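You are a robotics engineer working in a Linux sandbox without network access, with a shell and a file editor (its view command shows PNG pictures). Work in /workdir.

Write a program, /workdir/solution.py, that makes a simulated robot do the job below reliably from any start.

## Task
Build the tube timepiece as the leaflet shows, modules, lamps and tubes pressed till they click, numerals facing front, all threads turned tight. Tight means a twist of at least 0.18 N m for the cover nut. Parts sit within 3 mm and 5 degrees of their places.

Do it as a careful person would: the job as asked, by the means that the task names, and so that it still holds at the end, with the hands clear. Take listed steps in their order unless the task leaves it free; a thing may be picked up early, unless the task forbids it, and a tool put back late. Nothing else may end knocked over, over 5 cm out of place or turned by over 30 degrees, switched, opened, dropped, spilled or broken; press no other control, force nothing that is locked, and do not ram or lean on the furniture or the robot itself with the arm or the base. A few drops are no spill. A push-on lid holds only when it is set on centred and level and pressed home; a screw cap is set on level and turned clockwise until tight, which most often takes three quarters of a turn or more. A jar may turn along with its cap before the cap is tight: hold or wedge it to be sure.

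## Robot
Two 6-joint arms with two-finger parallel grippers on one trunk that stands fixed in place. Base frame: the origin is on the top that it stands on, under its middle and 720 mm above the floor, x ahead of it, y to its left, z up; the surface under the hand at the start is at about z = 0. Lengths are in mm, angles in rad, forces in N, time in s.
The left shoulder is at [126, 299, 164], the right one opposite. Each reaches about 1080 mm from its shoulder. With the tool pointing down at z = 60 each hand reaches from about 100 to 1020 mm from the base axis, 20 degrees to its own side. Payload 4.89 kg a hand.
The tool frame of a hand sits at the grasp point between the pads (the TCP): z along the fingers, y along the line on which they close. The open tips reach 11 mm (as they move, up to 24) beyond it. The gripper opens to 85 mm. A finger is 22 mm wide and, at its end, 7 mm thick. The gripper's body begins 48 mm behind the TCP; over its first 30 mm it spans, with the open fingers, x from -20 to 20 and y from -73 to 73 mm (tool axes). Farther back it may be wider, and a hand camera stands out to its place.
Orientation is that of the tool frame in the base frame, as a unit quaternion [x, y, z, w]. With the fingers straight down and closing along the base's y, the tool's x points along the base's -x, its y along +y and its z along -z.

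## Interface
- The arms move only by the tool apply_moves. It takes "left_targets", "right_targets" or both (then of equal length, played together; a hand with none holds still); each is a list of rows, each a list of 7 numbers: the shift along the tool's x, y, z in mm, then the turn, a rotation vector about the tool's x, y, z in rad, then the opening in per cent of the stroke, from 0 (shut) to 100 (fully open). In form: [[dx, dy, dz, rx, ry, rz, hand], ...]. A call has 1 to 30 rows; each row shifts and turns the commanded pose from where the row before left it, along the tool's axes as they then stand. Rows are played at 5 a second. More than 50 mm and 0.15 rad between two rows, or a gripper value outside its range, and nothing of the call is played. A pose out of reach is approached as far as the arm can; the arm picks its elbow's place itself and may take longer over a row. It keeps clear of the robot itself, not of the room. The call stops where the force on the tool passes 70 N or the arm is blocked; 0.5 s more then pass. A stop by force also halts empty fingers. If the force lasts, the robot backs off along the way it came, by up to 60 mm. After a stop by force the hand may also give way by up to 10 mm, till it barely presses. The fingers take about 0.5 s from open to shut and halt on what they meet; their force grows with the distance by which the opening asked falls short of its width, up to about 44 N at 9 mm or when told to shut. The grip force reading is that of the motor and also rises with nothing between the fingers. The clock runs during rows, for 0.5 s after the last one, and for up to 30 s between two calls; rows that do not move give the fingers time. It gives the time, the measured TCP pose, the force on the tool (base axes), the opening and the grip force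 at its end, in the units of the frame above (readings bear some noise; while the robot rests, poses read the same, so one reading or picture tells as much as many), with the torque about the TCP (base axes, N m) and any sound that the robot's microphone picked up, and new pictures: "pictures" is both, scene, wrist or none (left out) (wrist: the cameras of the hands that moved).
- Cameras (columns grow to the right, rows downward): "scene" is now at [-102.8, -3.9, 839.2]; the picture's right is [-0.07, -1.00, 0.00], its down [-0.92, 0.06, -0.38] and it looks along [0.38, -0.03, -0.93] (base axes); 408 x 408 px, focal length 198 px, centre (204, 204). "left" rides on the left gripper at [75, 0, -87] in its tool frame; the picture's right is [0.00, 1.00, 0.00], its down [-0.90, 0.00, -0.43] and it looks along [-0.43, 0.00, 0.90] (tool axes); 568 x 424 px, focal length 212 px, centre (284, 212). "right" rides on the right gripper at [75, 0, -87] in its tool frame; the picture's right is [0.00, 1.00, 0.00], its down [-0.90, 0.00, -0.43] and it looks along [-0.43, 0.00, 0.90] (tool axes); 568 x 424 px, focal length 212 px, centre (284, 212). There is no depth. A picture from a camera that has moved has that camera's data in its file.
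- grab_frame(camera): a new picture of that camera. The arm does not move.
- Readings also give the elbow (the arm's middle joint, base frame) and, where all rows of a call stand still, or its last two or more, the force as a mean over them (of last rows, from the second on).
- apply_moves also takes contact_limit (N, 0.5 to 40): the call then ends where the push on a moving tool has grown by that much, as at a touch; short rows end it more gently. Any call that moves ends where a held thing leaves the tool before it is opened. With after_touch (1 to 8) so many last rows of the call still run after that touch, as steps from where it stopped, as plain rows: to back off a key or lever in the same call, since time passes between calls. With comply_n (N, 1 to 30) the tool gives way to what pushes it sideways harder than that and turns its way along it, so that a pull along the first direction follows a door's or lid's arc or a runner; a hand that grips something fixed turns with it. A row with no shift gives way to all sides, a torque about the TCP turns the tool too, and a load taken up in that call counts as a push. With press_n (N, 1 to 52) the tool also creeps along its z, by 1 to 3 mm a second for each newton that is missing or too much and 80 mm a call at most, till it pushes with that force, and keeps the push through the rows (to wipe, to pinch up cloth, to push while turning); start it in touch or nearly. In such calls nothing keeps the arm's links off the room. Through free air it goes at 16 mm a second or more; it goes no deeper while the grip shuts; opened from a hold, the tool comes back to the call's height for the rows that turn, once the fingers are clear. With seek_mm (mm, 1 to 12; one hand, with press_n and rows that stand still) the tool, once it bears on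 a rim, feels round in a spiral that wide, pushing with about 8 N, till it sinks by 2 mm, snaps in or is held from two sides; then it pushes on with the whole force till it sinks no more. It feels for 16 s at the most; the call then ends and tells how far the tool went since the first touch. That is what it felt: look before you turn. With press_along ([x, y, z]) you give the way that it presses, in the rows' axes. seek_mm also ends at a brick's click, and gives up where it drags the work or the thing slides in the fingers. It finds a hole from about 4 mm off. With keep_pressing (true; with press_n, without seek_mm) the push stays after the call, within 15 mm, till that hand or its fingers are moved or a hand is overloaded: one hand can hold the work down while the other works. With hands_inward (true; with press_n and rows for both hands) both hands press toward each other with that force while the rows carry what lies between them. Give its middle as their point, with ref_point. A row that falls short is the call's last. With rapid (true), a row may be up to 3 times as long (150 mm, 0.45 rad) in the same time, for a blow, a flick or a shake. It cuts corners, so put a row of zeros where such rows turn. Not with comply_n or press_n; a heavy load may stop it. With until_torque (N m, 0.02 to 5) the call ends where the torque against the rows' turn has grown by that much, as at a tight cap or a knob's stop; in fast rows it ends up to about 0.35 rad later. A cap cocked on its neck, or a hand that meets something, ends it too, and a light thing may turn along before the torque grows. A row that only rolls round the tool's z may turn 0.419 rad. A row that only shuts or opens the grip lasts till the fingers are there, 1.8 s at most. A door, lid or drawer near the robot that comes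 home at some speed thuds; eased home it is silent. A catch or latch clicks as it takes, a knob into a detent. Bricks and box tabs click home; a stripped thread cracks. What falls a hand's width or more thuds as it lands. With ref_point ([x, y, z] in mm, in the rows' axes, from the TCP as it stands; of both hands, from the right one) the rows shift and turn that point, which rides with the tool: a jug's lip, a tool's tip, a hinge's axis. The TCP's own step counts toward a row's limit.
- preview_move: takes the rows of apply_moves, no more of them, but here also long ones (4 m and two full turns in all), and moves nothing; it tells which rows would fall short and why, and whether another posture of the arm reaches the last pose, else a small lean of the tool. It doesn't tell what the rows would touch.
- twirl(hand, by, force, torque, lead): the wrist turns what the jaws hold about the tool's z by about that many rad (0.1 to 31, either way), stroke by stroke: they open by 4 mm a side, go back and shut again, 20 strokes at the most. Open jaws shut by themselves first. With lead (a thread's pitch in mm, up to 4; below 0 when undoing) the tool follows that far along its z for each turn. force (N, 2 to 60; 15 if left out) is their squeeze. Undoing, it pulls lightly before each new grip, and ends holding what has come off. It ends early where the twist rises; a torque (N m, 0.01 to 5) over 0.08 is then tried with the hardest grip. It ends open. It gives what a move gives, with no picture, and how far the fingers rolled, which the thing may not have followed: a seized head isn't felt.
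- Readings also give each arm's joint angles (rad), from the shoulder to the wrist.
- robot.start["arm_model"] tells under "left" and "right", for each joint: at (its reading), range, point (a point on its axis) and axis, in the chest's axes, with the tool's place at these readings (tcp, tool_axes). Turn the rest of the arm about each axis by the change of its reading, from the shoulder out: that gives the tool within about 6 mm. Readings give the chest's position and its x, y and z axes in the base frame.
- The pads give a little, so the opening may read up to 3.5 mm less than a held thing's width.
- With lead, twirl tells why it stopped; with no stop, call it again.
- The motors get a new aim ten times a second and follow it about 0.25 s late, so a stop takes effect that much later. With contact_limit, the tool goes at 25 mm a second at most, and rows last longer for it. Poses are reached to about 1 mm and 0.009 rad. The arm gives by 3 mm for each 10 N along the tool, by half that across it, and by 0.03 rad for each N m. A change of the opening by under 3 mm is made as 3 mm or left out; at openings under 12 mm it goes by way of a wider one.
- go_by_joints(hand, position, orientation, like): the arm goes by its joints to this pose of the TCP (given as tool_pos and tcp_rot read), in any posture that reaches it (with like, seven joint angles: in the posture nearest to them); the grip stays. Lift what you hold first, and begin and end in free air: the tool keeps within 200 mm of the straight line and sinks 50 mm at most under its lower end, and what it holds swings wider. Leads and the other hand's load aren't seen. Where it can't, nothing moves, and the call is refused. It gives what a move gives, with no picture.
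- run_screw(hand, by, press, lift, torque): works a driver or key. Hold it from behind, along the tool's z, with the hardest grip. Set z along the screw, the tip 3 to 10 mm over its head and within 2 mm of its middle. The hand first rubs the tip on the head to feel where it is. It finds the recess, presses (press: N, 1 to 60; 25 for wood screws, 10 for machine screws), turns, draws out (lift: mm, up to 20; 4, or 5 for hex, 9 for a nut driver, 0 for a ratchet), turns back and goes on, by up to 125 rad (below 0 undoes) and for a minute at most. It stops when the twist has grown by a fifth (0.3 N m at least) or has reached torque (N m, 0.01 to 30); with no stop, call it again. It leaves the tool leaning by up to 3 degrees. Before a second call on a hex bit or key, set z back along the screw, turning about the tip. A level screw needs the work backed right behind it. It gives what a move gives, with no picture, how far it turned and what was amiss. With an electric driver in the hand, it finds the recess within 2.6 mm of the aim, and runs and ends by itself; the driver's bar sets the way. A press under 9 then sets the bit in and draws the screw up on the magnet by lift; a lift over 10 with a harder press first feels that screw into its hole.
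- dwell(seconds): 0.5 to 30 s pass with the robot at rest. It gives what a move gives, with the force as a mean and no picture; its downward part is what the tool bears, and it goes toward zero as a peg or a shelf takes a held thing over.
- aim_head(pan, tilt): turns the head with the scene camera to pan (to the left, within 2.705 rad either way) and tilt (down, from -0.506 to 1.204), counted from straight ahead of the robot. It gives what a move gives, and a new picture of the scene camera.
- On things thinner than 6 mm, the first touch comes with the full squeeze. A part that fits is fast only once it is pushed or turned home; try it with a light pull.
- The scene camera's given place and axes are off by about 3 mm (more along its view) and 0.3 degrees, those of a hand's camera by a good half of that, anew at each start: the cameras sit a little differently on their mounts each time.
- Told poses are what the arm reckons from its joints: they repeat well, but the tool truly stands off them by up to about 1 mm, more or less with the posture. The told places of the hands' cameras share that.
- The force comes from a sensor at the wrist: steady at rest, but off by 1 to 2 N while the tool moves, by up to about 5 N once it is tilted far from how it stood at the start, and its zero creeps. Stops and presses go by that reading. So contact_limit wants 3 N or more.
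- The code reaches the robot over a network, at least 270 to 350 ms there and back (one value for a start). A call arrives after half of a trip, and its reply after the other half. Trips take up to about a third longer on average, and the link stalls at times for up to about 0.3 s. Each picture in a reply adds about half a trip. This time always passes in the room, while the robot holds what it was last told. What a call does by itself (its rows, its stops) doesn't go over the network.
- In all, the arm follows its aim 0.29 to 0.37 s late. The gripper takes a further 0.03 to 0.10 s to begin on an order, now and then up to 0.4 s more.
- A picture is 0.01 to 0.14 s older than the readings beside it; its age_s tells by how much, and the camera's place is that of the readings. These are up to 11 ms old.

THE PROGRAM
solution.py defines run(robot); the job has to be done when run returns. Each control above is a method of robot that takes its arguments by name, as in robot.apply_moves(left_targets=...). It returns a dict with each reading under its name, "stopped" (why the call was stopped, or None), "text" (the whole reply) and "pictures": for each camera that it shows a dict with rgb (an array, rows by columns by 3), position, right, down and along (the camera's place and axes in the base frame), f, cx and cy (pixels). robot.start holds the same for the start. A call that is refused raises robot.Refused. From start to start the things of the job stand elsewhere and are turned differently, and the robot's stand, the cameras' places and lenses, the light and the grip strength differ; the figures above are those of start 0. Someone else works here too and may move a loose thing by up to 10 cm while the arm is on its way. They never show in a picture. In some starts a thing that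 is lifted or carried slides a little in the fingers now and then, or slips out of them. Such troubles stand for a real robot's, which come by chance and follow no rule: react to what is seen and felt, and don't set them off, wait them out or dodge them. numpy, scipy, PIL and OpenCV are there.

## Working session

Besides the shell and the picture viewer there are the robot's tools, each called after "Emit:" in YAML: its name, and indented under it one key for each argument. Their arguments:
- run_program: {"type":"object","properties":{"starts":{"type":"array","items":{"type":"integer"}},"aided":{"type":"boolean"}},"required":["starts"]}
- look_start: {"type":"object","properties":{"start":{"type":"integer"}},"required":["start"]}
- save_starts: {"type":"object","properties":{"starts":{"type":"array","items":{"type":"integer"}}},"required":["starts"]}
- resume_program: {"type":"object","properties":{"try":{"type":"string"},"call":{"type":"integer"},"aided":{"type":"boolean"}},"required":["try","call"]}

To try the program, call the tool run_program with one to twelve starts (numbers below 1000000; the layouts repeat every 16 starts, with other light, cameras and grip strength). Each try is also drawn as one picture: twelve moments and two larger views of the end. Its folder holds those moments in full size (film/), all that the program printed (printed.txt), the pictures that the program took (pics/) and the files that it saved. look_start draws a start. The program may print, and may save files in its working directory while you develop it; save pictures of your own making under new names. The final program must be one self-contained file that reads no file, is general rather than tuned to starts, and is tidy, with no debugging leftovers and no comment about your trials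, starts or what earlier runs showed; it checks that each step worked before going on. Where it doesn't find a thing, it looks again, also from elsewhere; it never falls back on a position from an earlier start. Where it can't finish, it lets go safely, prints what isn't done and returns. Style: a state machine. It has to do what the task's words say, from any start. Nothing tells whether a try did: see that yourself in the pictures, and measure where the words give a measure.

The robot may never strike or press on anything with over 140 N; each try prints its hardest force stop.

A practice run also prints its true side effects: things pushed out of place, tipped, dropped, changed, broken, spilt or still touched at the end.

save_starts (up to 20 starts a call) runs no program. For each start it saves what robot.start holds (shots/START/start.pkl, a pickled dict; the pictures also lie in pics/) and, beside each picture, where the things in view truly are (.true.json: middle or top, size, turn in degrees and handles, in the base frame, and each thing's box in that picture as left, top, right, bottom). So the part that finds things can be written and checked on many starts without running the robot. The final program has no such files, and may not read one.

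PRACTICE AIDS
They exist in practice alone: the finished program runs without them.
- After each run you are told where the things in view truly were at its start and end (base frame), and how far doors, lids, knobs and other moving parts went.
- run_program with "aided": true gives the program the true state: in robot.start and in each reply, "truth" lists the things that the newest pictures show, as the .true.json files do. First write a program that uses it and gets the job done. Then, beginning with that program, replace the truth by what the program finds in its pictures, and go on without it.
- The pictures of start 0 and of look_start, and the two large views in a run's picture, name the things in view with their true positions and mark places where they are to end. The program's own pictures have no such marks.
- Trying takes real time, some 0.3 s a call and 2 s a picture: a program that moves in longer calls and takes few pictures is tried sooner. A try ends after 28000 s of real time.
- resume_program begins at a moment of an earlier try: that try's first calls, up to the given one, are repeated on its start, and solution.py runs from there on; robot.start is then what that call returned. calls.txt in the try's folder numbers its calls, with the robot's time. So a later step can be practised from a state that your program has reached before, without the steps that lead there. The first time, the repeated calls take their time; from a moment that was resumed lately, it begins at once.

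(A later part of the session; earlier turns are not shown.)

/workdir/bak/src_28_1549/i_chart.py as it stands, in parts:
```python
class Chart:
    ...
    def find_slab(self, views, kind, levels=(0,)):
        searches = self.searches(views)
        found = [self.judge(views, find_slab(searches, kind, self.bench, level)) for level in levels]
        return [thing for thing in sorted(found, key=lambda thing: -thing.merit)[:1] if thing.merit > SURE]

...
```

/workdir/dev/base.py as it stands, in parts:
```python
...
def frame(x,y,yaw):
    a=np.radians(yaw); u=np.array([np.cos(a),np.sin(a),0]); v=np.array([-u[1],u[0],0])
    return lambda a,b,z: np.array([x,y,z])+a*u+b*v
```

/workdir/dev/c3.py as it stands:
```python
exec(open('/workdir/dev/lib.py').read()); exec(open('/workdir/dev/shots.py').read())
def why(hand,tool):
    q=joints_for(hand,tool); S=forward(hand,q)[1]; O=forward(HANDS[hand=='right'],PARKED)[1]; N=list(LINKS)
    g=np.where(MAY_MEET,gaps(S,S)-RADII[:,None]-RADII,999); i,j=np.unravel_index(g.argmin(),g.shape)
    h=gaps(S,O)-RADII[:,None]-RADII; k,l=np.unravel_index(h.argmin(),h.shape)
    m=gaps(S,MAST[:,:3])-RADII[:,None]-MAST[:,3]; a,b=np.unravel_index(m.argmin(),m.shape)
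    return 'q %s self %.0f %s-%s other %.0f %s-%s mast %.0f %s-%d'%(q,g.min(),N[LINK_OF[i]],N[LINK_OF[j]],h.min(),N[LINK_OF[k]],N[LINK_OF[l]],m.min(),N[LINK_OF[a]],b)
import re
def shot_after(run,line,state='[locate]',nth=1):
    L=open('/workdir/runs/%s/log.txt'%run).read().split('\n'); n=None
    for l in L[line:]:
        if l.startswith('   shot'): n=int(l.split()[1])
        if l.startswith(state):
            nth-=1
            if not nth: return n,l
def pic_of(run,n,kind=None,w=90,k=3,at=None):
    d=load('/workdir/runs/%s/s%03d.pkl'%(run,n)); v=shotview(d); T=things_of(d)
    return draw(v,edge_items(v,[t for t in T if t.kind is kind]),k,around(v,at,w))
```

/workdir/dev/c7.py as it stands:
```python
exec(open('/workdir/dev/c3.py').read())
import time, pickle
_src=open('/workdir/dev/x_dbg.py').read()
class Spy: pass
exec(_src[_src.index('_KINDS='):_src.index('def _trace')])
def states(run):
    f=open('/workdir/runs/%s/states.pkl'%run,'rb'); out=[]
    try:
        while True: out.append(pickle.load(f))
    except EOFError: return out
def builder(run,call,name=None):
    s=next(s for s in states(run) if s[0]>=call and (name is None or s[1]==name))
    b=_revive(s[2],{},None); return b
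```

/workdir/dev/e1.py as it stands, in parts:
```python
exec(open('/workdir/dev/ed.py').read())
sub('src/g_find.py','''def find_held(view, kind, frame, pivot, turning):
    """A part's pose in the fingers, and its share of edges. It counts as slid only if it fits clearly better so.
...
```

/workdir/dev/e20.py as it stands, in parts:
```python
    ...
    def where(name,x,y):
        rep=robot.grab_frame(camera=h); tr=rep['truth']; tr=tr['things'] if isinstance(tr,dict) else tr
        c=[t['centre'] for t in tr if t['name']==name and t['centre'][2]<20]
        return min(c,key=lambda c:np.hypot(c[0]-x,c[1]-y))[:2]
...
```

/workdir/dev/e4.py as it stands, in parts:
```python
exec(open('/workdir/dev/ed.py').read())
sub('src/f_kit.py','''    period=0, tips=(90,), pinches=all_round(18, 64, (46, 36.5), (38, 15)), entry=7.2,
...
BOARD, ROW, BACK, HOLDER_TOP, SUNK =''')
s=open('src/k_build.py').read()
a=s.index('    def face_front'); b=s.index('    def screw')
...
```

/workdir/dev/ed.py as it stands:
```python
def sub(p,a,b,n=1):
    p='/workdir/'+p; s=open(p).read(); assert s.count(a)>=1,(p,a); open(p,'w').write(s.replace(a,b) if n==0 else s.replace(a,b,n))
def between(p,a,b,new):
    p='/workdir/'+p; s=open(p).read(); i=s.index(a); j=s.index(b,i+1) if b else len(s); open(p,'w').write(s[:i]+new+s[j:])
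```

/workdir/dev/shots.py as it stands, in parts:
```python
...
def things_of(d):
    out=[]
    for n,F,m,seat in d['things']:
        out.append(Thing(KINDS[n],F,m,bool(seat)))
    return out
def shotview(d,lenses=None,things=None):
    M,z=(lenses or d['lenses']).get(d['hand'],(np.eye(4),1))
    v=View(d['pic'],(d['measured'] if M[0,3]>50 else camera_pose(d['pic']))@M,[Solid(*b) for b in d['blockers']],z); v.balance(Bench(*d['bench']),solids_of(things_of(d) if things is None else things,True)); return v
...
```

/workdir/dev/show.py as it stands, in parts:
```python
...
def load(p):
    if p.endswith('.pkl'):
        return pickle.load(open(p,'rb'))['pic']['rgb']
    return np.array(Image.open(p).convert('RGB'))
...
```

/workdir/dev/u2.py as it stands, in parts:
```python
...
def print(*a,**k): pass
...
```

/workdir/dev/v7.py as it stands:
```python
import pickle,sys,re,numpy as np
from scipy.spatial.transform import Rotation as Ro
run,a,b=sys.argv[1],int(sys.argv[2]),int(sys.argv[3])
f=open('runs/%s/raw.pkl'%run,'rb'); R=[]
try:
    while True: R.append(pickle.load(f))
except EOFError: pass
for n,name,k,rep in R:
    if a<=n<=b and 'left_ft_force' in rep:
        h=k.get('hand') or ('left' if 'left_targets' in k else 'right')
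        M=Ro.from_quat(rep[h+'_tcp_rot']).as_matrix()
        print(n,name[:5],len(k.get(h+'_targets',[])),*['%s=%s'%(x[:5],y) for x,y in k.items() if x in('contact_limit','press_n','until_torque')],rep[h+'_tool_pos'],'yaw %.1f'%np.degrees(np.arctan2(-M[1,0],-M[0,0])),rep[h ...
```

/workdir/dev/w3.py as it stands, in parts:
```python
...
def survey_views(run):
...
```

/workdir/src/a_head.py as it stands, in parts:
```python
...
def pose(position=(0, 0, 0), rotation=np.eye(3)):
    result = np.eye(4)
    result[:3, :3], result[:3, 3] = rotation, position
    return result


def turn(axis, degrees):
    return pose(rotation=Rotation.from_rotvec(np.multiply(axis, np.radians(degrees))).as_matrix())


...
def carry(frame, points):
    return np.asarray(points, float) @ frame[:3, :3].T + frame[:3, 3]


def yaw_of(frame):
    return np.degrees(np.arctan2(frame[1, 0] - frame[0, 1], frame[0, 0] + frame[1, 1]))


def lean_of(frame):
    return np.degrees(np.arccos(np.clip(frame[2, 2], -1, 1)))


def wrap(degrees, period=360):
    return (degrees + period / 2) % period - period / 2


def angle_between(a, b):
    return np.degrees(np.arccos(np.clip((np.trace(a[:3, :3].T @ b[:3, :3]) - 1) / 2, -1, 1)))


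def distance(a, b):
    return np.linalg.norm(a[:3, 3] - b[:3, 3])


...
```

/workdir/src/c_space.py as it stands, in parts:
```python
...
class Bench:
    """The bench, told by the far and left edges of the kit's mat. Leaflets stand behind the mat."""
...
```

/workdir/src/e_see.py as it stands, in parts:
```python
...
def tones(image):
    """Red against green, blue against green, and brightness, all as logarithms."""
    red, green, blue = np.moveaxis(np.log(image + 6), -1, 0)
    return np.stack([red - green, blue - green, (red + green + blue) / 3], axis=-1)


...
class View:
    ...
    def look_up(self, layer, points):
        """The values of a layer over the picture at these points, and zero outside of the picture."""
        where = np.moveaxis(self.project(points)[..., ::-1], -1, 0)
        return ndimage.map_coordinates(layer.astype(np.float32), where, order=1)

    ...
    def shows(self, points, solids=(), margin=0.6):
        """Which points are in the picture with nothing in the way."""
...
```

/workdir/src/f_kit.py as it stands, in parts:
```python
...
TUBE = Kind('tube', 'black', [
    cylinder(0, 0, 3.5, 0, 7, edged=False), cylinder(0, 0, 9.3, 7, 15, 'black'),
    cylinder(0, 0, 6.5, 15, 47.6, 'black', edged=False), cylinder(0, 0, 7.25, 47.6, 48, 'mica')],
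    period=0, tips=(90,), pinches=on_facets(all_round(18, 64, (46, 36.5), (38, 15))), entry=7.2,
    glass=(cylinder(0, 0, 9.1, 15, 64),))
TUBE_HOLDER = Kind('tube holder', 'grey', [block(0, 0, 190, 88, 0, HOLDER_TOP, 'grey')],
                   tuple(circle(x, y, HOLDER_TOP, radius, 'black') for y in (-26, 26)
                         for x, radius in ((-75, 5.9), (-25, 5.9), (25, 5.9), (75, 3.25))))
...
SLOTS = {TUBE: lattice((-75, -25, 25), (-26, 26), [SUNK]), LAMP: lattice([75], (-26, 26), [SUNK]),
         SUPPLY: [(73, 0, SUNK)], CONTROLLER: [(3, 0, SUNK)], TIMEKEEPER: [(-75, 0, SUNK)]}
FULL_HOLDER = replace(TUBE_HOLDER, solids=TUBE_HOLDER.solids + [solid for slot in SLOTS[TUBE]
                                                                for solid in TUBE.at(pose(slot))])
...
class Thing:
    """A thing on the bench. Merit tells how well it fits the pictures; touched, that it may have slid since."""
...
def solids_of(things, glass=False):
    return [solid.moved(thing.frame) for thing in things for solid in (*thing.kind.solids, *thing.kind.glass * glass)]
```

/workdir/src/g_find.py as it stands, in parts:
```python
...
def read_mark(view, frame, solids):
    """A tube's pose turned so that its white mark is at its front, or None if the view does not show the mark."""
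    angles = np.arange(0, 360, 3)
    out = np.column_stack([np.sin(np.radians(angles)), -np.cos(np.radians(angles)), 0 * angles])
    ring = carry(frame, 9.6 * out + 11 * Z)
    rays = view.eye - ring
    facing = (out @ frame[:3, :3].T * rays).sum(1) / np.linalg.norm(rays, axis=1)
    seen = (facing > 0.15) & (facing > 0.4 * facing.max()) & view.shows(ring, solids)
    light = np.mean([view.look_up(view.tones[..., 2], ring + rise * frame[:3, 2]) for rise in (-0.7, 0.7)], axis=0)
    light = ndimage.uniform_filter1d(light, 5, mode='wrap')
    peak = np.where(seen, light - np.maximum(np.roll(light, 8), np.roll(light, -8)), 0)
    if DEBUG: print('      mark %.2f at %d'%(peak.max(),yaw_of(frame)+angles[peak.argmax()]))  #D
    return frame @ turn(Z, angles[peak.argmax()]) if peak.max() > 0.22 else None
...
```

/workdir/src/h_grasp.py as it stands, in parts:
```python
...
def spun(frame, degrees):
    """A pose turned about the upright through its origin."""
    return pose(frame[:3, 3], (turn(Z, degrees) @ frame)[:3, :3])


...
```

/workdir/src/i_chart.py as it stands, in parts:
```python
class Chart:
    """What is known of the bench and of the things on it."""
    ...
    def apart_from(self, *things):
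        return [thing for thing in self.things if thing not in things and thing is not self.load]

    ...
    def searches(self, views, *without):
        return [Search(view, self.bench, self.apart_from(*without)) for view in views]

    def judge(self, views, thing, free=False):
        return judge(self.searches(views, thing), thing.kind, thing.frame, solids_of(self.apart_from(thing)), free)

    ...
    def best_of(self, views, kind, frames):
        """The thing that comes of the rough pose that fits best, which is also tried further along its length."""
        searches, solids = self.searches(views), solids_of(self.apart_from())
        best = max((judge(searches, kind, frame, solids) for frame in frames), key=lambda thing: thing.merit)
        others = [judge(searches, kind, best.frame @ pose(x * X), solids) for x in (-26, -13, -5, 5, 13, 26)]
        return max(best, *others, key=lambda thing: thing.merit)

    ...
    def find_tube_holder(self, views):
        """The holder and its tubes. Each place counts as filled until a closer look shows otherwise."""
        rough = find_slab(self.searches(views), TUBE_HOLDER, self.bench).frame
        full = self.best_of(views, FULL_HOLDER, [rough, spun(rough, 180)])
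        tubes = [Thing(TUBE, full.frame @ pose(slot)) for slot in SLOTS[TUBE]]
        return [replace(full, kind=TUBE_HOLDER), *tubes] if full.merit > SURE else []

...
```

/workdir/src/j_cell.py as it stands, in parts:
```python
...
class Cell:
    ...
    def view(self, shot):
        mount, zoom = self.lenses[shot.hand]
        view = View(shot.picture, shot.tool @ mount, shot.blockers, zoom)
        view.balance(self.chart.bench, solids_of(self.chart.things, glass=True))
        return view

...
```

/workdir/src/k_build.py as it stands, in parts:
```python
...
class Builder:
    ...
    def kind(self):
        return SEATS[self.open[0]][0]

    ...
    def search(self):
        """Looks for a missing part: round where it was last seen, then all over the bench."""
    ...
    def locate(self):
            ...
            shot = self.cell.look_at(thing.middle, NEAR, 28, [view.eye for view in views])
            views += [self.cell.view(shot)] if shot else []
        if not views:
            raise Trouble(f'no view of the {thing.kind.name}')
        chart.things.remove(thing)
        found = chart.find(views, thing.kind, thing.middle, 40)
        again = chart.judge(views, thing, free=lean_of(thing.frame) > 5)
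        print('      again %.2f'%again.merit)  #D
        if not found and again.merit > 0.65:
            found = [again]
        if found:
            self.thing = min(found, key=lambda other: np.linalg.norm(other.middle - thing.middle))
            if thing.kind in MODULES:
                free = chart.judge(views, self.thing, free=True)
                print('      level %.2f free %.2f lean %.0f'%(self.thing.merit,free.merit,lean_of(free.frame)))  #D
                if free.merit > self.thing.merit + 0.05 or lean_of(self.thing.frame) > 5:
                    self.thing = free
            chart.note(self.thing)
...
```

```bash
cd /workdir && grep -n -E "ends|HARNESS|\[mend|\[check|FINAL|\[plan\]" runs/071_start14/log.txt | sed -n '/seat 1[0-5]/,$p' | cut -c1-140; cat dev/x_pop.py
```

```text
350:[plan] t 1059.8 call 541 cpu 0.1 right seat 10 cost 6 lean 0/0 open 31
367:      ends [ 11.5 -11.5] [] 15 17.7 17.7
370:[check] t 1112.1 call 571 cpu 0.0 
375:[plan] t 1117.8 call 575 cpu 0.1 right seat 15 cost 7 lean 0/0 open 31
392:      ends [ 13.1 -13.7] [] 15 17.3 17.3
395:[check] t 1170.8 call 605 cpu 0.0 
400:[plan] t 1177.4 call 609 cpu 0.2 right seat 11 cost 2 lean 0/0 open 31
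416:HARNESS knock 5 Counter({'snap': 8, 'pop': 1})
432:      ends [ 12.4 -13.7] [] 75 17.3 17.3
435:[check] t 1269.7 call 659 cpu 0.0 
440:[plan] t 1276.6 call 663 cpu 0.2 right seat 12 cost 4 lean 0/0 open 31
457:      ends [ 12.4 -14. ] [] 75 17.7 17.7
460:[check] t 1330.8 call 693 cpu 0.0 
465:[plan] t 1337.7 call 697 cpu 0.1 right seat 13 cost 5 lean 0/0 open 31
481:HARNESS knock 4 Counter({'snap': 11, 'pop': 2})
502:      ends [ 12.5 -13.7] [] 75 17.3 17.3
505:[check] t 1422.7 call 746 cpu 0.0 
510:[plan] t 1429.5 call 750 cpu 0.1 right seat 14 cost 7 lean 0/0 open 31
526:HARNESS knock 4 Counter({'snap': 13, 'pop': 3})
542:      ends [14.7 -9.5] [] 75 17.3 17.3
545:[check] t 1513.9 call 796 cpu 0.0 
548:FINAL [(0, 62.0), (2, 62.0), (2, 62.0), (0, 62.0), (6, 62.0), (2, 62.0)]

# harness: on some starts, knocks the neighbour loose before the second tube of a pair goes in
_set_in=Builder.set_in; _knocks=[0]
def set_in(self):
    arm=self.arm
    if self.thing.kind is TUBE and self.seat is not None and _knocks[0]<3 and not self.pecks and int(self.chart.plinth.frame[0,3]/20)%3==0:
        near=[t for t in self.chart.apart_from() if t.seated and t.kind is TUBE and distance(t.frame,self.place)<30]
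        if near:
            _knocks[0]+=1; start=arm.aim; way=(near[0].frame-self.place)[:3,3]; way/=np.linalg.norm(way); before=arm.sounds['pop']
            for mm in (4,5,6,7,8):
                arm.play(straight(arm.aim,shifted(start,way*mm),2))
                for a in (24,-24,0):
                    arm.play(straight(arm.aim,spun(shifted(start,way*mm),a),5,3),until_torque=0.1)
                    if arm.sounds['pop']>before: break
                if arm.sounds['pop']>before: break
            arm.settle(start); builtins.print('harness knock',mm,dict(arm.sounds)); print('HARNESS knock',mm,arm.sounds); self.host.touched=True
            return self._after
    return _set_in(self)
def _after(self):
    self.cell.arm.line(shifted(self.arm.aim,40*Z)); self.cell.measure_afresh(self.chart.plinth)
    self.bring(); self.align(); return _set_in(self)
Builder.set_in=set_in; Builder._after=_after
_stand=Builder.stand_up
def stand_up(self):
    pl=self.chart.plinth
    for side in (-90,90): self.cell.look_at(pl.middle,260,25,side=yaw_of(pl.frame)+side)
    T=_truth[0] or []; P=[t for t in T if t['name']=='clock plinth']
    if P: print('FINAL',[(int(wrap(t['yaw']-P[0]['yaw'])),t['centre'][2]) for t in T if t['name']=='digit tube'])
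    return _stand(self)
Builder.stand_up=stand_up
```

```bash
cd /workdir && cat src/d_body.py; cat src/a_head.py
```

```text
# ---------------------------------------------------------------- moving the robot

class Trouble(Exception):
    """A step did not go as it should; the state machine decides how to go on."""


class Blocked(Trouble):
    """The arm has no way to where it should go; it has not moved."""


def told_pose(reply, hand):
    return pose(reply[hand + '_tool_pos'], Rotation.from_quat(reply[hand + '_tcp_rot']).as_matrix())


def on_grid(tool):
    """The nearest pose that the arm can take: it moves in steps of 1 mm and half a degree."""
    result = pose(np.round(tool[:3, 3]), tool[:3, :3])
    if lean_of(tool @ DOWN) < 0.3:
        result[:3, :3] = (turn(Z, np.round(2 * yaw_of(tool @ DOWN)) / 2) @ DOWN)[:3, :3]
    return result


class Arm:
    """One arm. It keeps track of the pose that it was last told to take, and of the clicks that its moves made."""
    GIVE = 0.35

    def __init__(self, robot, hand):
        self.robot, self.hand, self.reply = robot, hand, robot.start
        self.aim = self.measured
        self.opening = min(self.gap, 85.0)
        self.heard, self.sounds = [], Counter()

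    @property
    def measured(self):
        return told_pose(self.reply, self.hand)

    @property
    def joints(self):
        return np.delete(self.reply[self.hand + '_joint angles'], 2)

    @property
    def gap(self):
        return self.reply[self.hand + '_finger_gap']

    @property
    def force(self):
        return np.array(self.reply[self.hand + '_ft_force'])

    @property
    def twist(self):
        return self.reply[self.hand + '_torque'][2]

    @property
    def clicked(self):
        """Whether the last that was heard is a part snapping in, and not one popping out."""
        return self.heard[-1:] == ['snap']

    def rows(self, path):
        rows = []
        for start, goal in zip([self.aim, *path], path):
            step = inverse(start) @ goal
            spin = Rotation.from_matrix(step[:3, :3]).as_rotvec()
            rows.append([*step[:3, 3].tolist(), *spin.tolist(), float(min(self.opening / 0.85, 100))])
        return {self.hand + '_targets': rows}

    def note(self, reply):
        heard = re.findall('snap|pop', ' '.join(re.findall('heard: (.*)', reply['text'])))
        self.reply, self.heard, self.sounds = reply, self.heard + heard, self.sounds + Counter(heard)

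    def play(self, path, **options):
        """Plays the poses as rows. Returns why the arm stopped short, or None."""
        for first in range(0, len(path), 30):
            batch = path[first:first + 30]
            self.note(self.robot.apply_moves(**self.rows(batch), **options))
            stop = self.reply['stopped']
            if stop and 'measured one' in stop:
                self.aim = self.measured
            elif stop:
                self.aim = self.nearest([self.aim, *batch])
            else:
                self.aim = batch[-1]
            if stop:
                return stop
        return None

    def nearest(self, path):
        fine = [tool for a, b in zip(path, path[1:]) for tool in [a, *straight(a, b, 0.25, 0.25)]]
        measured = self.measured
        return min(fine, key=lambda tool: distance(tool, measured) + angle_between(tool, measured))

    def near_aim(self, tolerance):
        return distance(self.aim, self.measured) < tolerance and angle_between(self.aim, self.measured) < tolerance / 2

    def follow(self, path):
        """Goes along a path through free air and makes sure that it got there."""
        stop = self.play(path)
        if not stop and not self.near_aim(3):
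            print('      lag',(self.measured-self.aim)[:3,3],angle_between(self.aim,self.measured),len(path))  #D
            stop = self.rest(2)
        if not stop and not self.near_aim(3) and self.near_aim(15):
            print('      off',(self.measured-self.aim)[:3,3],angle_between(self.aim,self.measured))  #D
            self.settle(self.aim)
        if stop or not self.near_aim(3):
            self.aim = self.measured
            raise Trouble(f'the {self.hand} arm stopped short: {stop or "it was held back"}')

    def line(self, goal, step=40.0):
        self.follow(straight(self.aim, goal, step))

    def rest(self, rows=1, **options):
        return self.play([self.aim] * rows, **options)

    def grip(self, opening):
        self.opening = opening
        self.rest()
        return self.gap

    def feel(self, goal, force=4.0, step=1.5):
        """Moves straight toward the goal until it touches. Returns whether it touched."""
        return bool(self.play(straight(self.aim, goal, step), contact_limit=force))

    def press(self, force):
        """Pushes straight down and keeps the push. The hand gives way to what a former push has put on it sideways."""
        yielded = shifted(self.aim, 0.2 * self.force * (1, 1, 0) * (self.force[2] > 10))
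        self.push([yielded] * 5, force)

    def push(self, path, force, **options):
        """Plays the poses with a downward push. Returns whether the arm stopped short."""
        stop = self.play(path, press_n=force, press_along=(-self.aim[2, :3]).tolist(), **options)
        self.aim = shifted(self.aim, ((self.measured - self.aim)[2, 3] - self.GIVE * max(self.force[2], 0)) * Z)
        return bool(stop)

    def ease(self):
        """Takes the push off without leaving the touch."""
        for _ in range(3):
            before = self.force[2]
            self.play([pose(self.measured[:3, 3], self.aim[:3, :3])] * 2)
            if before - self.force[2] < 5:
                return

    def settle(self, tool):
        """Takes a nearby pose as an absolute aim, which ends any doubt about the pose last told."""
        q = joints_for(self.hand, tool)
        like = np.insert(self.joints if q is None else q, 2, 0).tolist()
        try:
            self.note(self.robot.go_by_joints(hand=self.hand, position=tool[:3, 3].tolist(), like=like,
                                              orientation=Rotation.from_matrix(tool[:3, :3]).as_quat().tolist()))
            self.aim = self.measured if self.reply['stopped'] else tool
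        except self.robot.Refused:
            self.play(straight(self.aim, tool, 40))
            self.aim = self.aim if self.near_aim(3) else self.measured

    def balks_at(self, path, beyond=()):
        """The first pose of a path, or of the stops beyond it, that the robot finds out of reach; else None."""
        stops = [*path[::-1 - len(path) // (30 - len(beyond))][::-1], *beyond]
        try:
            short = stops and re.search(r'fall short: row (\d+)', self.robot.preview_move(**self.rows(stops))['text'])
        except self.robot.Refused:
            return None
        return stops[int(short[1]) - 1] if short else None
"""Builds the tube timepiece: modules, spacers, cover, nuts, lamps and tubes, in the leaflet's order.

Lengths are in mm. A pose is a 4 x 4 matrix in the base frame. One arm works at a time while the
other stands upright. Every part is measured with the hand camera before it is taken, measured again
in the hand against the plinth, set in by touch, and checked before the next one is begun.
"""
import itertools
import re
from collections import Counter
from dataclasses import dataclass, replace
from functools import cached_property

import cv2
import numpy as np
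from scipy import ndimage
from scipy.spatial.transform import Rotation

HANDS = ('right', 'left')
X, Y, Z = np.eye(3)


# ---------------------------------------------------------------- poses

def pose(position=(0, 0, 0), rotation=np.eye(3)):
    result = np.eye(4)
    result[:3, :3], result[:3, 3] = rotation, position
    return result


def turn(axis, degrees):
    return pose(rotation=Rotation.from_rotvec(np.multiply(axis, np.radians(degrees))).as_matrix())


def upright(x, y, z=0.0, yaw=0.0):
    return pose((x, y, z)) @ turn(Z, yaw)


def shifted(frame, offset):
    return pose(offset) @ frame


def inverse(frame):
    return np.linalg.inv(frame)


def carry(frame, points):
    return np.asarray(points, float) @ frame[:3, :3].T + frame[:3, 3]


def yaw_of(frame):
    return np.degrees(np.arctan2(frame[1, 0] - frame[0, 1], frame[0, 0] + frame[1, 1]))


def lean_of(frame):
    return np.degrees(np.arccos(np.clip(frame[2, 2], -1, 1)))


def wrap(degrees, period=360):
    return (degrees + period / 2) % period - period / 2


def angle_between(a, b):
    return np.degrees(np.arccos(np.clip((np.trace(a[:3, :3].T @ b[:3, :3]) - 1) / 2, -1, 1)))


def distance(a, b):
    return np.linalg.norm(a[:3, 3] - b[:3, 3])


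def straight(start, goal, step, degrees=8.0):
    count = max(1, int(np.ceil(distance(start, goal) / step)), int(np.ceil(angle_between(start, goal) / degrees)))
    spin = Rotation.from_matrix(goal[:3, :3] @ start[:3, :3].T).as_rotvec()
    return [pose(start[:3, 3] + s * (goal[:3, 3] - start[:3, 3]),
                 Rotation.from_rotvec(s * spin).as_matrix() @ start[:3, :3]) for s in np.arange(1, count + 1) / count]


DOWN = turn(Y, 180)
```

```bash
cd /workdir && sed -n 510,548p runs/071_start14/log.txt | cut -c1-160; python3 dev/v7.py 071_start14 780 796 | cut -c1-200
```

```text
[plan] t 1429.5 call 750 cpu 0.1 right seat 14 cost 7 lean 0/0 open 31
   shot 102 right t 1437.4 [336. 413. 123.] yaw 111 lean 0
      hover 0.8722144600493497 [0.61 0.11 0.  ] 1.7075472925031877e-06
      weight 1.2
[take] t 1446.4 call 761 cpu 0.0 
   shot 103 right t 1455.4 [219. -35. 146.] yaw 114 lean 0
      TRUE digit tube off(tool) [-0.6  0.4 -0.1] dyaw -1 tilt 0/0
      load 0.78 0.44 [ 0.48 -0.19  0.  ] [ 0. -0. -0.] gap 17.3
      host 0.81 [ 0.32 -0.4  -0.26] -0.2 
   shot 104 right t 1460.8 [219. -35. 102.] yaw 114 lean 0
      TRUE digit tube off(tool) [-1.2  0.3 -0. ] dyaw -1 tilt 0/0
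      load 0.52 0.38 [-0.09  0.   -0.05] [ 0.  0. -0.] gap 17.3
      host 0.80 [0.09 0.06 0.29] 0.0 
      miss 0.38 [194.97  24.    -0.14] -50.93
      ! apply_moves 771 None ['pop']
      ! go_by_joints 772 None ['snap']
HARNESS knock 4 Counter({'snap': 13, 'pop': 3})
   shot 105 right t 1477.3 [203.  11. 187.] yaw 120 lean 0
      TRUE digit tube off(tool) [-0.9  0.2 -0.4] dyaw -1 tilt 0/0
      host 0.79 [-0.02 -0.01 -0.24] -0.3 afresh
   shot 106 right t 1482.5 [218. -35. 145.] yaw 114 lean 1
      TRUE digit tube off(tool) [-0.4 -0.2 -0.2] dyaw -1 tilt 1/1
      load 0.70 0.45 [-0.01 -0.04 -0.  ] [ 0. -0.  0.] gap 17.3
      host 0.82 [-0.29 -0.72  0.16] 0.1 
   shot 107 right t 1487.9 [218. -36. 103.] yaw 114 lean 0
      TRUE digit tube off(tool) [-1.1  0.6  0.6] dyaw -1 tilt 0/0
      load 0.59 0.39 [-0.07 -0.05 -0.04] [ 0.  0. -0.] gap 17.3
      host 0.83 [0.29 0.35 0.43] -0.0 
      miss 0.14 [194.95  23.62   0.21] -51.13
      peck 0 touch 1.3 height 1.3 [-0.1 -0.1  1.2] [] [ 0.17 -0.24]
      ! apply_moves 787 stopped in row 15 (right hand): the torque grew by the amount asked; the commanded pose is now the measured one []
      ! apply_moves 788 stopped in row 23 (right hand): the torque grew by the amount asked; the commanded pose is now the measured one []
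      ends [14.7 -9.5] [] 75 17.3 17.3
      ! apply_moves 791 None ['snap']
      press 18 [-2.6 -3.2 17.4] ['snap']
[check] t 1513.9 call 796 cpu 0.0 
   shot 108 right t 1519.7 [224.  53. 190.] yaw 45 lean 7
   shot 109 right t 1528.2 [225.  41. 175.] yaw -150 lean 0
FINAL [(0, 62.0), (2, 62.0), (2, 62.0), (0, 62.0), (6, 62.0), (2, 62.0)]
780 go_by 0 [218.1, -35.2, 144.8] yaw 113.7 [-0.2, 0.4, 0.2] tz -0.01 17.3 
781 apply 1 [218.1, -35.2, 144.8] yaw 113.7 [-0.1, 0.7, 0.6] tz 0.0 17.3 
782 apply 6 conta=6 [218.2, -35.8, 103.4] yaw 113.8 [-0.4, 0.6, 0.5] tz 0.0 17.3 
783 go_by 0 [218.3, -35.9, 103.6] yaw 113.7 [-0.1, 0.7, 0.6] tz 0.01 17.3 
784 apply 1 [218.3, -35.9, 103.6] yaw 113.7 [-0.2, 0.8, 0.6] tz 0.0 17.3 
785 apply 10 conta=4.0 [218.5, -36.0, 92.2] yaw 113.7 [-0.1, -0.1, 1.2] tz 0.03 17.3 row 10 (right hand): the force on the t
786 apply 2 [218.5, -36.0, 92.2] yaw 113.7 [-0.2, -0.2, 1.2] tz 0.03 17.3 
787 apply 26 until=0.06 [218.5, -36.1, 92.2] yaw 128.6 [0.1, 0.6, 0.8] tz -0.01 17.7 row 15 (right hand): the torque grew by
788 apply 30 until=0.06 [218.5, -36.4, 92.2] yaw 104.4 [-0.2, 0.1, 0.9] tz 0.03 17.3 row 23 (right hand): the torque grew by
789 apply 5 [218.5, -36.3, 92.2] yaw 116.7 [-0.2, 0.3, 0.3] tz 0.01 17.3 
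790 go_by 0 [218.5, -36.3, 92.2] yaw 116.7 [-0.4, 0.2, 0.5] tz 0.02 17.3 
791 apply 5 press=18 [218.6, -36.1, 90.9] yaw 116.7 [-2.6, -3.2, 17.4] tz 0.03 17.3  snap
792 apply 2 [218.6, -36.2, 90.9] yaw 116.6 [0.2, 0.7, 1.0] tz 0.03 17.3 
793 apply 2 [218.6, -36.2, 90.9] yaw 116.6 [0.1, 0.5, 0.8] tz 0.03 17.3 
794 apply 1 [218.6, -36.2, 90.9] yaw 116.6 [0.3, 0.6, 0.6] tz 0.03 27.2 
795 apply 2 [219.3, -35.8, 146.8] yaw 116.6 [-0.2, 0.4, 0.4] tz -0.02 27.2 
796 go_by 0 [219.4, -35.7, 146.5] yaw 116.6 [-0.1, 0.4, 0.5] tz -0.02 27.2 
```

```bash
cd /workdir && cp -r src bak/c19x 2>/dev/null; python3 - <<'EOF'
exec(open('/workdir/dev/ed.py').read())
sub('src/i_chart.py','''        """The holder and its tubes. Each place counts as filled until a closer look shows otherwise."""
        rough = find_slab(self.searches(views), TUBE_HOLDER, self.bench).frame
        full = self.best_of(views, FULL_HOLDER, [rough, spun(rough, 180)])
        tubes =''','''        """The holder and its tubes, which fill it from one end. A place counts as filled till it is seen empty."""
        def tubes_at_end(frame):
            return sum(self.judge(views, Thing(TUBE, frame @ pose(slot))).merit for slot in SLOTS[TUBE][:2])

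        rough = find_slab(self.searches(views), TUBE_HOLDER, self.bench).frame
        rough = self.best_of(views, FULL_HOLDER, [rough, spun(rough, 180)]).frame
        full = self.best_of(views, FULL_HOLDER, [max(rough, spun(rough, 180), key=tubes_at_end)])
        tubes =''')
EOF
cat > dev/w4.py <<'EOF'
exec(open('/workdir/dev/w3.py').read().split("def one")[0])
def one(run):
    try: c,views,T=survey_views(run)
    except Exception as e: return run,str(e)
    H=[t for t in T if t.kind is TUBE_HOLDER]
    if not H: return run,'none'
    F=H[0].frame; t0=time.process_time()
    r=c.find_tube_holder(views); dt=time.process_time()-t0
    if not r: return run,'NOT FOUND'
    G=r[0].frame
    ends=[sum(c.judge(views, Thing(TUBE, f @ pose(slot))).merit for slot in SLOTS[TUBE][:2]) for f in (G,spun(G,180))]
    return run,round(distance(F,G),1),round(angle_between(F,G),1),round(r[0].merit,2),np.round(ends,2),'%.1f'%dt
if __name__=='__main__':
    runs=[r.split('/')[-1] for p in sys.argv[1:] for r in sorted(glob.glob('/workdir/runs/%s'%p))]
    with Pool(2) as p: R=list(p.imap(one,runs))
    ok=[r for r in R if len(r)>2]
    print(len(R),[r for r in R if len(r)<=2])
    for r in sorted(ok,key=lambda r:r[4][0]-r[4][1])[:6]: print(*r)
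    print('moved'); 
    for r in ok:
        if r[1]>1.5 or r[2]>1: print(*r)
EOF
time OMP_NUM_THREADS=1 python3 dev/w4.py '071_*' '070_*' '064_*' '063_*' '061_*' '059_*' '058_*' '052_*' '051_*' 2>&1 | grep -v "^   " | cut -c1-150
```

```text
108 [('052_start112', 'list index out of range')]
052_start109 0.0 0.0 0.64 [0.69 0.29] 7.1
052_start100 0.3 0.3 0.73 [0.93 0.32] 7.9
051_start100 0.4 0.1 0.71 [0.94 0.3 ] 7.4
063_start133 0.0 0.0 0.77 [1.02 0.36] 8.3
063_start132 0.0 0.0 0.71 [0.91 0.24] 8.5
059_start5 0.0 0.0 0.76 [1.04 0.35] 8.0
moved
071_start13 0.1 179.9 0.66 [1.29 0.15] 7.5
real	6m57.351s
user	13m28.770s
sys	0m4.569s
```

```bash
cd /workdir && cat > dev/w5.py <<'EOF'
exec(open('/workdir/dev/c7.py').read())
import sys,re,io,contextlib
from multiprocessing import Pool
def one(run):
    L=open('/workdir/runs/%s/log.txt'%run).read().split('\n'); ns=[]; out=[]
    for l in L:
        if l.startswith('   shot'): ns.append(int(l.split()[1]))
        if l.startswith('[locate]') and 'module' in l:
            name=re.search(r'cpu \S+ (\w+ module)',l)[1]
            try: d=load('/workdir/runs/%s/s%03d.pkl'%(run,ns[-1]+1))
            except Exception: continue
            T=things_of(d); th=[t for t in T if t.kind.name==name]
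            if not th: continue
            th=th[0]; c=Chart(Bench(*d['bench'])); c.things=[t for t in T if t is not th]
            views=[shotview(load('/workdir/runs/%s/s%03d.pkl'%(run,n))) for n in ns[-2:]]
            m=[c.judge(views,Thing(th.kind,f),free=lean_of(f)>5).merit for f in (th.frame,th.frame@turn(Z,180))]
            out.append((round(m[0]-m[1],2),run,name,np.round(m,2),round(lean_of(th.frame))))
    return out
if __name__=='__main__':
    runs=[r.split('/')[-1] for p in sys.argv[1:] for r in sorted(glob.glob('/workdir/runs/%s'%p))]
    with Pool(2) as p: R=sum(p.imap(one,runs),[])
    R.sort(key=lambda r:r[0]); print(len(R),np.percentile([r[0] for r in R],[1,5,25,50]))
    for r in R[:14]: print(*r)
EOF
time OMP_NUM_THREADS=1 python3 dev/w5.py '071_*' '070_*' '064_*' '063_*' '061_*' '059_*' '058_*' 2>&1 | grep -v "^   " | cut -c1-150
```

```text
264 [0.02 0.23 0.28 0.3 ]
0.0 064_start144 supply module [0.88 0.87] 178
0.0 063_start131 controller module [0. 0.] 152
0.01 063_start131 controller module [0.81 0.79] 178
0.03 064_start144 supply module [0.88 0.85] 114
0.03 063_start131 controller module [0.76 0.73] 114
0.2 071_start9 timekeeper module [0.71 0.5 ] 109
0.21 071_start14 supply module [0.84 0.62] 35
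0.22 070_start187 controller module [0.65 0.43] 0
0.22 064_start152 controller module [0.68 0.46] 0
0.22 063_start131 controller module [0.69 0.47] 0
0.22 059_start10 controller module [0.69 0.47] 0
0.23 071_start183 controller module [0.71 0.48] 0
0.23 070_start170 controller module [0.78 0.54] 0
0.23 063_start138 controller module [0.75 0.52] 0
real	0m45.149s
user	1m21.021s
sys	0m5.441s
```

```bash
cd /workdir && cat > dev/w6.py <<'EOF'
exec(open('/workdir/dev/c7.py').read())
import sys,re,io,contextlib
from multiprocessing import Pool
DEBUG=False
def peaks(view, frame, solids, margin):
    angles = np.arange(0, 360, 3)
    out = np.column_stack([np.sin(np.radians(angles)), -np.cos(np.radians(angles)), 0 * angles])
    ring = carry(frame, 9.6 * out + 11 * Z)
    rays = view.eye - ring
    facing = (out @ frame[:3, :3].T * rays).sum(1) / np.linalg.norm(rays, axis=1)
    seen = (facing > 0.15) & (facing > 0.4 * facing.max()) & view.shows(ring, solids, margin)
    light = np.mean([view.look_up(view.tones[..., 2], ring + rise * frame[:3, 2]) for rise in (-0.7, 0.7)], axis=0)
    light = ndimage.uniform_filter1d(light, 5, mode='wrap')
    peak = np.where(seen, light - np.maximum(np.roll(light, 8), np.roll(light, -8)), 0)
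    return round(float(peak.max()),2), round(yaw_of(frame)+angles[peak.argmax()])
def one(run):
    L=open('/workdir/runs/%s/log.txt'%run).read().split('\n'); ns=[]; out=[]; pend=[]
    for l in L:
        if l.startswith('   shot'): ns.append(int(l.split()[1]))
        if l.startswith('      mark'): pend.append(ns[-1])
        if l.startswith('[read_tube]'):
            m=re.search(r'tube \[\s*(\S+)\s+(\S+)\s+(\S+?)\s*\] y(\S+)',l); x,y,yaw=float(m[1]),float(m[2]),float(m[4])
            for n in pend:
                d=load('/workdir/runs/%s/s%03d.pkl'%(run,n)); T=things_of(d); v=shotview(d)
                th=min([t for t in T if t.kind is TUBE],key=lambda t:np.hypot(t.frame[0,3]-x,t.frame[1,3]-y))
                c=Chart(Bench(*d['bench'])); c.things=T
                f=c.judge([v],th).frame; so=solids_of(c.apart_from(th),glass=True)
                out.append((run,n,n==pend[-1],yaw,peaks(v,f,so,0.6),peaks(v,f,so,2.5)))
            pend=[]
    return out
if __name__=='__main__':
    runs=[r.split('/')[-1] for p in sys.argv[1:] for r in sorted(glob.glob('/workdir/runs/%s'%p))]
    with Pool(2) as p: R=sum(p.imap(one,runs),[])
    pickle.dump(R,open('/workdir/dev/w6.pkl','wb'))
    print(len(R))
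    for k in (4,5):
        good=[r[k][0] for r in R if abs(wrap(r[k][1]-r[3]))<15]; bad=[r[k][0] for r in R if abs(wrap(r[k][1]-r[3]))>=15]
        print('good',np.histogram(good,[-1,.1,.15,.22,.3,.4,.6,9])[0],'bad',np.histogram(bad,[-1,.05,.1,.15,.22,.3,.4,.6,9])[0])
    for r in R:
        if (r[4][0]>0.22)!=(r[5][0]>0.22) or r[5][0]>.22 and abs(wrap(r[4][1]-r[5][1]))>3: print(*r)
EOF
time OMP_NUM_THREADS=1 python3 dev/w6.py '071_*' '070_*' '064_*' '063_*' '061_*' '059_*' '058_*' 2>&1 | grep -v "^   " | cut -c1-150 | head -40
```

```text
395
good [ 25   0   0   6   8  38 302] bad [14  2  0  0  0  0  0  0]
good [ 28   0   0   6   8  38 302] bad [12  1  0  0  0  0  0  0]
real	0m22.022s
user	0m39.615s
sys	0m2.519s
```

```bash
cd /workdir && python3 - <<'EOF'
exec(open('/workdir/dev/ed.py').read())
sub('src/g_find.py',"& view.shows(ring, solids)\n","& view.shows(ring, solids, 2.5)\n")
sub('src/k_build.py',"        if not found and again.merit > 0.65:\n","        if again.merit > max([0.65] + [other.merit + 0.15 for other in found]):\n")
EOF
sed -n 943,984p runs/071_start13/log.txt | cut -c1-190; python3 dev/v7.py 071_start13 1266 1293 | cut -c1-170
```

```text
[plan_detour] t 2440.6 call 1255 cpu 14.6 left seat None cost 124 lean 28/62 open 31
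   shot 195 left t 2464.8 [222. -87.  83.] yaw -42 lean 28
      hover 0.6793444724296276 [0.33 0.1  0.  ] 0.05487755225611644
      weight 0.7
[take] t 2474.4 call 1266 cpu 0.0 
   shot 196 left t 2486.9 [381. 210. 105.] yaw -146 lean 62
      TRUE digit tube off(tool) [ 0.8 -0.1  0.1] dyaw -10 tilt 1/0
      load 0.82 0.83 [ 0.63 -0.13 -0.2 ] [-0.  -0.3 -0. ] gap 17.6
      host 0.40 [-0.48 -0.29 -0.13] -1.3 
   shot 197 left t 2492.4 [381. 210.  61.] yaw -146 lean 62
      TRUE digit tube off(tool) [0.1 0.2 0.3] dyaw -10 tilt 1/0
      load 0.88 0.85 [-0.05 -0.05 -0.13] [-0.  -0.2 -0. ] gap 17.6
      miss 0.38 [221.47 124.21   0.18] 77.69
      ! apply_moves 1276 None ['pop']
      peck 0 touch 6.9 height 6.9 [ 0.4 -0.6  6.6] ['pop'] [0.01 0.18]
      ! apply_moves 1277 None ['snap']
   shot 198 left t 2505.2 [381. 210.  61.] yaw -146 lean 62
      TRUE digit tube off(tool) [-1.1 -0.6 -0. ] dyaw -10 tilt 1/0
      load 0.86 0.85 [-0.05 -0.04 -0.14] [-0.  -0.3  0. ] gap 17.6
      miss 0.30 [221.47 124.21   0.18] 77.69
   shot 199 left t 2510.1 [381. 210. 104.] yaw -146 lean 62
      TRUE digit tube off(tool) [-0.1 -0.1  0.4] dyaw -10 tilt 1/0
      load 0.83 0.82 [ 0.01 -0.03 -0.16] [-0.  -0.3  0. ] gap 17.6
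      host 0.53 [ 0.11 -0.24  0.12] -0.2 
   shot 200 left t 2515.7 [380. 209.  61.] yaw -146 lean 63
      TRUE digit tube off(tool) [-1.   0.5 -0. ] dyaw -10 tilt 0/0
      load 0.88 0.85 [-0.06  0.01 -0.11] [-0.  -0.2  0. ] gap 17.6
      miss 0.46 [221.47 124.21   0.18] 77.69
      ! apply_moves 1290 stopped in row 8 (left hand): the arm was blocked (forearm on something outside); the commanded pose is now the measured one []
      peck 1 touch 13.6 height 7.4 [-0.3 -0.6  6.7] [] [-7.47  7.96]
[locate] t 2525.7 call 1294 cpu 0.0 tube [396.65 220.16   7.32] y124 t0 m0.82
   shot 201 left t 2532.7 [384. 267. 156.] yaw -75 lean 3
      mark 0.02 at 177
   shot 202 left t 2537.7 [389. 271. 156.] yaw -90 lean 3
      mark 0.00 at 144
   shot 203 left t 2547.6 [388. 181. 105.] yaw 90 lean 15
      mark 0.03 at 312
   shot 204 left t 2556.2 [354. 244. 105.] yaw -30 lean 15
      mark 0.05 at 246
   shot 205 left t 2564.6 [384. 185. 105.] yaw 75 lean 15
the tube is no longer where it was
[read_tube] t 2564.6 call 1314 cpu 3.0 tube [394.43 224.96   7.  ] y124 t0 m0.82
1266 apply 2 [221.9, -87.1, 82.4] yaw -41.9 [0.1, 0.3, -1.3] tz 0.02 17.6 
1268 apply 30 [421.2, 144.9, 86.2] yaw -110.6 [0.4, -0.6, -1.3] tz 0.1 17.6 
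1269 apply 5 [380.7, 210.3, 104.9] yaw -145.8 [0.2, -0.9, -0.8] tz 0.15 17.6 
1270 go_by 0 [380.8, 210.1, 104.8] yaw -145.8 [0.2, -1.1, -0.9] tz 0.17 17.6 
1271 apply 1 [380.8, 210.1, 104.8] yaw -145.8 [0.1, -1.1, -1.0] tz 0.16 17.6 
1272 apply 6 conta=6 [380.6, 210.1, 60.7] yaw -145.8 [0.2, -0.5, -0.5] tz 0.12 17.6 
1273 go_by 0 [380.6, 210.1, 60.8] yaw -145.8 [0.1, -0.6, -0.4] tz 0.12 17.6 
1274 apply 1 [380.6, 210.1, 60.8] yaw -145.8 [0.0, -0.7, -0.5] tz 0.13 17.6 
1275 apply 9 conta=4.0 [380.9, 210.1, 55.8] yaw -145.7 [0.5, -0.7, 0.1] tz 0.15 17.6 row 6 (left hand): the force on the too
1276 apply 5 press=6 [380.7, 210.0, 55.7] yaw -145.6 [0.4, -0.6, 6.6] tz 0.09 17.6  pop
1277 apply 2 [380.7, 210.0, 55.8] yaw -146.1 [0.7, -0.5, 0.3] tz 0.13 17.6  snap
1278 apply 2 [380.7, 210.0, 55.8] yaw -146.1 [0.6, -0.5, 0.5] tz 0.13 17.6 
1279 apply 4 conta=3.5 [380.6, 210.1, 61.7] yaw -146.1 [-0.3, -0.8, -1.1] tz 0.1 17.6 
1280 apply 1 conta=6 [380.6, 210.1, 61.7] yaw -146.1 [-0.1, -0.9, -1.3] tz 0.13 17.6 
1281 go_by 0 [380.7, 209.9, 60.6] yaw -146.2 [-0.1, -1.0, -0.9] tz 0.13 17.6 
1282 apply 1 [380.7, 209.9, 60.7] yaw -146.1 [-0.2, -0.8, -0.8] tz 0.11 17.6 
1284 apply 3 [380.7, 210.0, 104.0] yaw -146.2 [-0.4, -0.5, -1.1] tz 0.04 17.6 
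1285 go_by 0 [380.7, 209.9, 103.9] yaw -146.1 [-0.6, -0.4, -1.3] tz 0.02 17.6 
1286 apply 1 [380.7, 209.9, 104.0] yaw -146.1 [-0.4, -0.3, -1.0] tz 0.03 17.6 
1287 apply 6 conta=6 [379.9, 209.7, 61.2] yaw -145.7 [-0.2, -0.4, -1.1] tz 0.08 17.6 
1288 go_by 0 [379.9, 209.7, 61.2] yaw -145.7 [-0.2, -0.3, -1.1] tz 0.07 17.6 
1289 apply 1 [379.9, 209.7, 61.2] yaw -145.7 [-0.3, -0.3, -0.9] tz 0.05 17.6 
1290 apply 10 conta=4.0 [372.2, 216.8, 62.2] yaw -145.3 [-0.6, -1.0, -1.3] tz 0.09 17.6 row 8 (left hand): the arm was blocked 
1291 apply 5 press=6 [372.4, 217.1, 55.9] yaw -145.1 [-0.3, -0.6, 6.7] tz 0.14 17.6 
1292 apply 1 [372.4, 217.0, 55.8] yaw -145.1 [-0.1, -0.8, -0.2] tz 0.14 27.3 
1293 apply 2 [372.4, 217.0, 108.3] yaw -145.6 [-0.4, -0.4, -0.9] tz 0.05 27.3 
```

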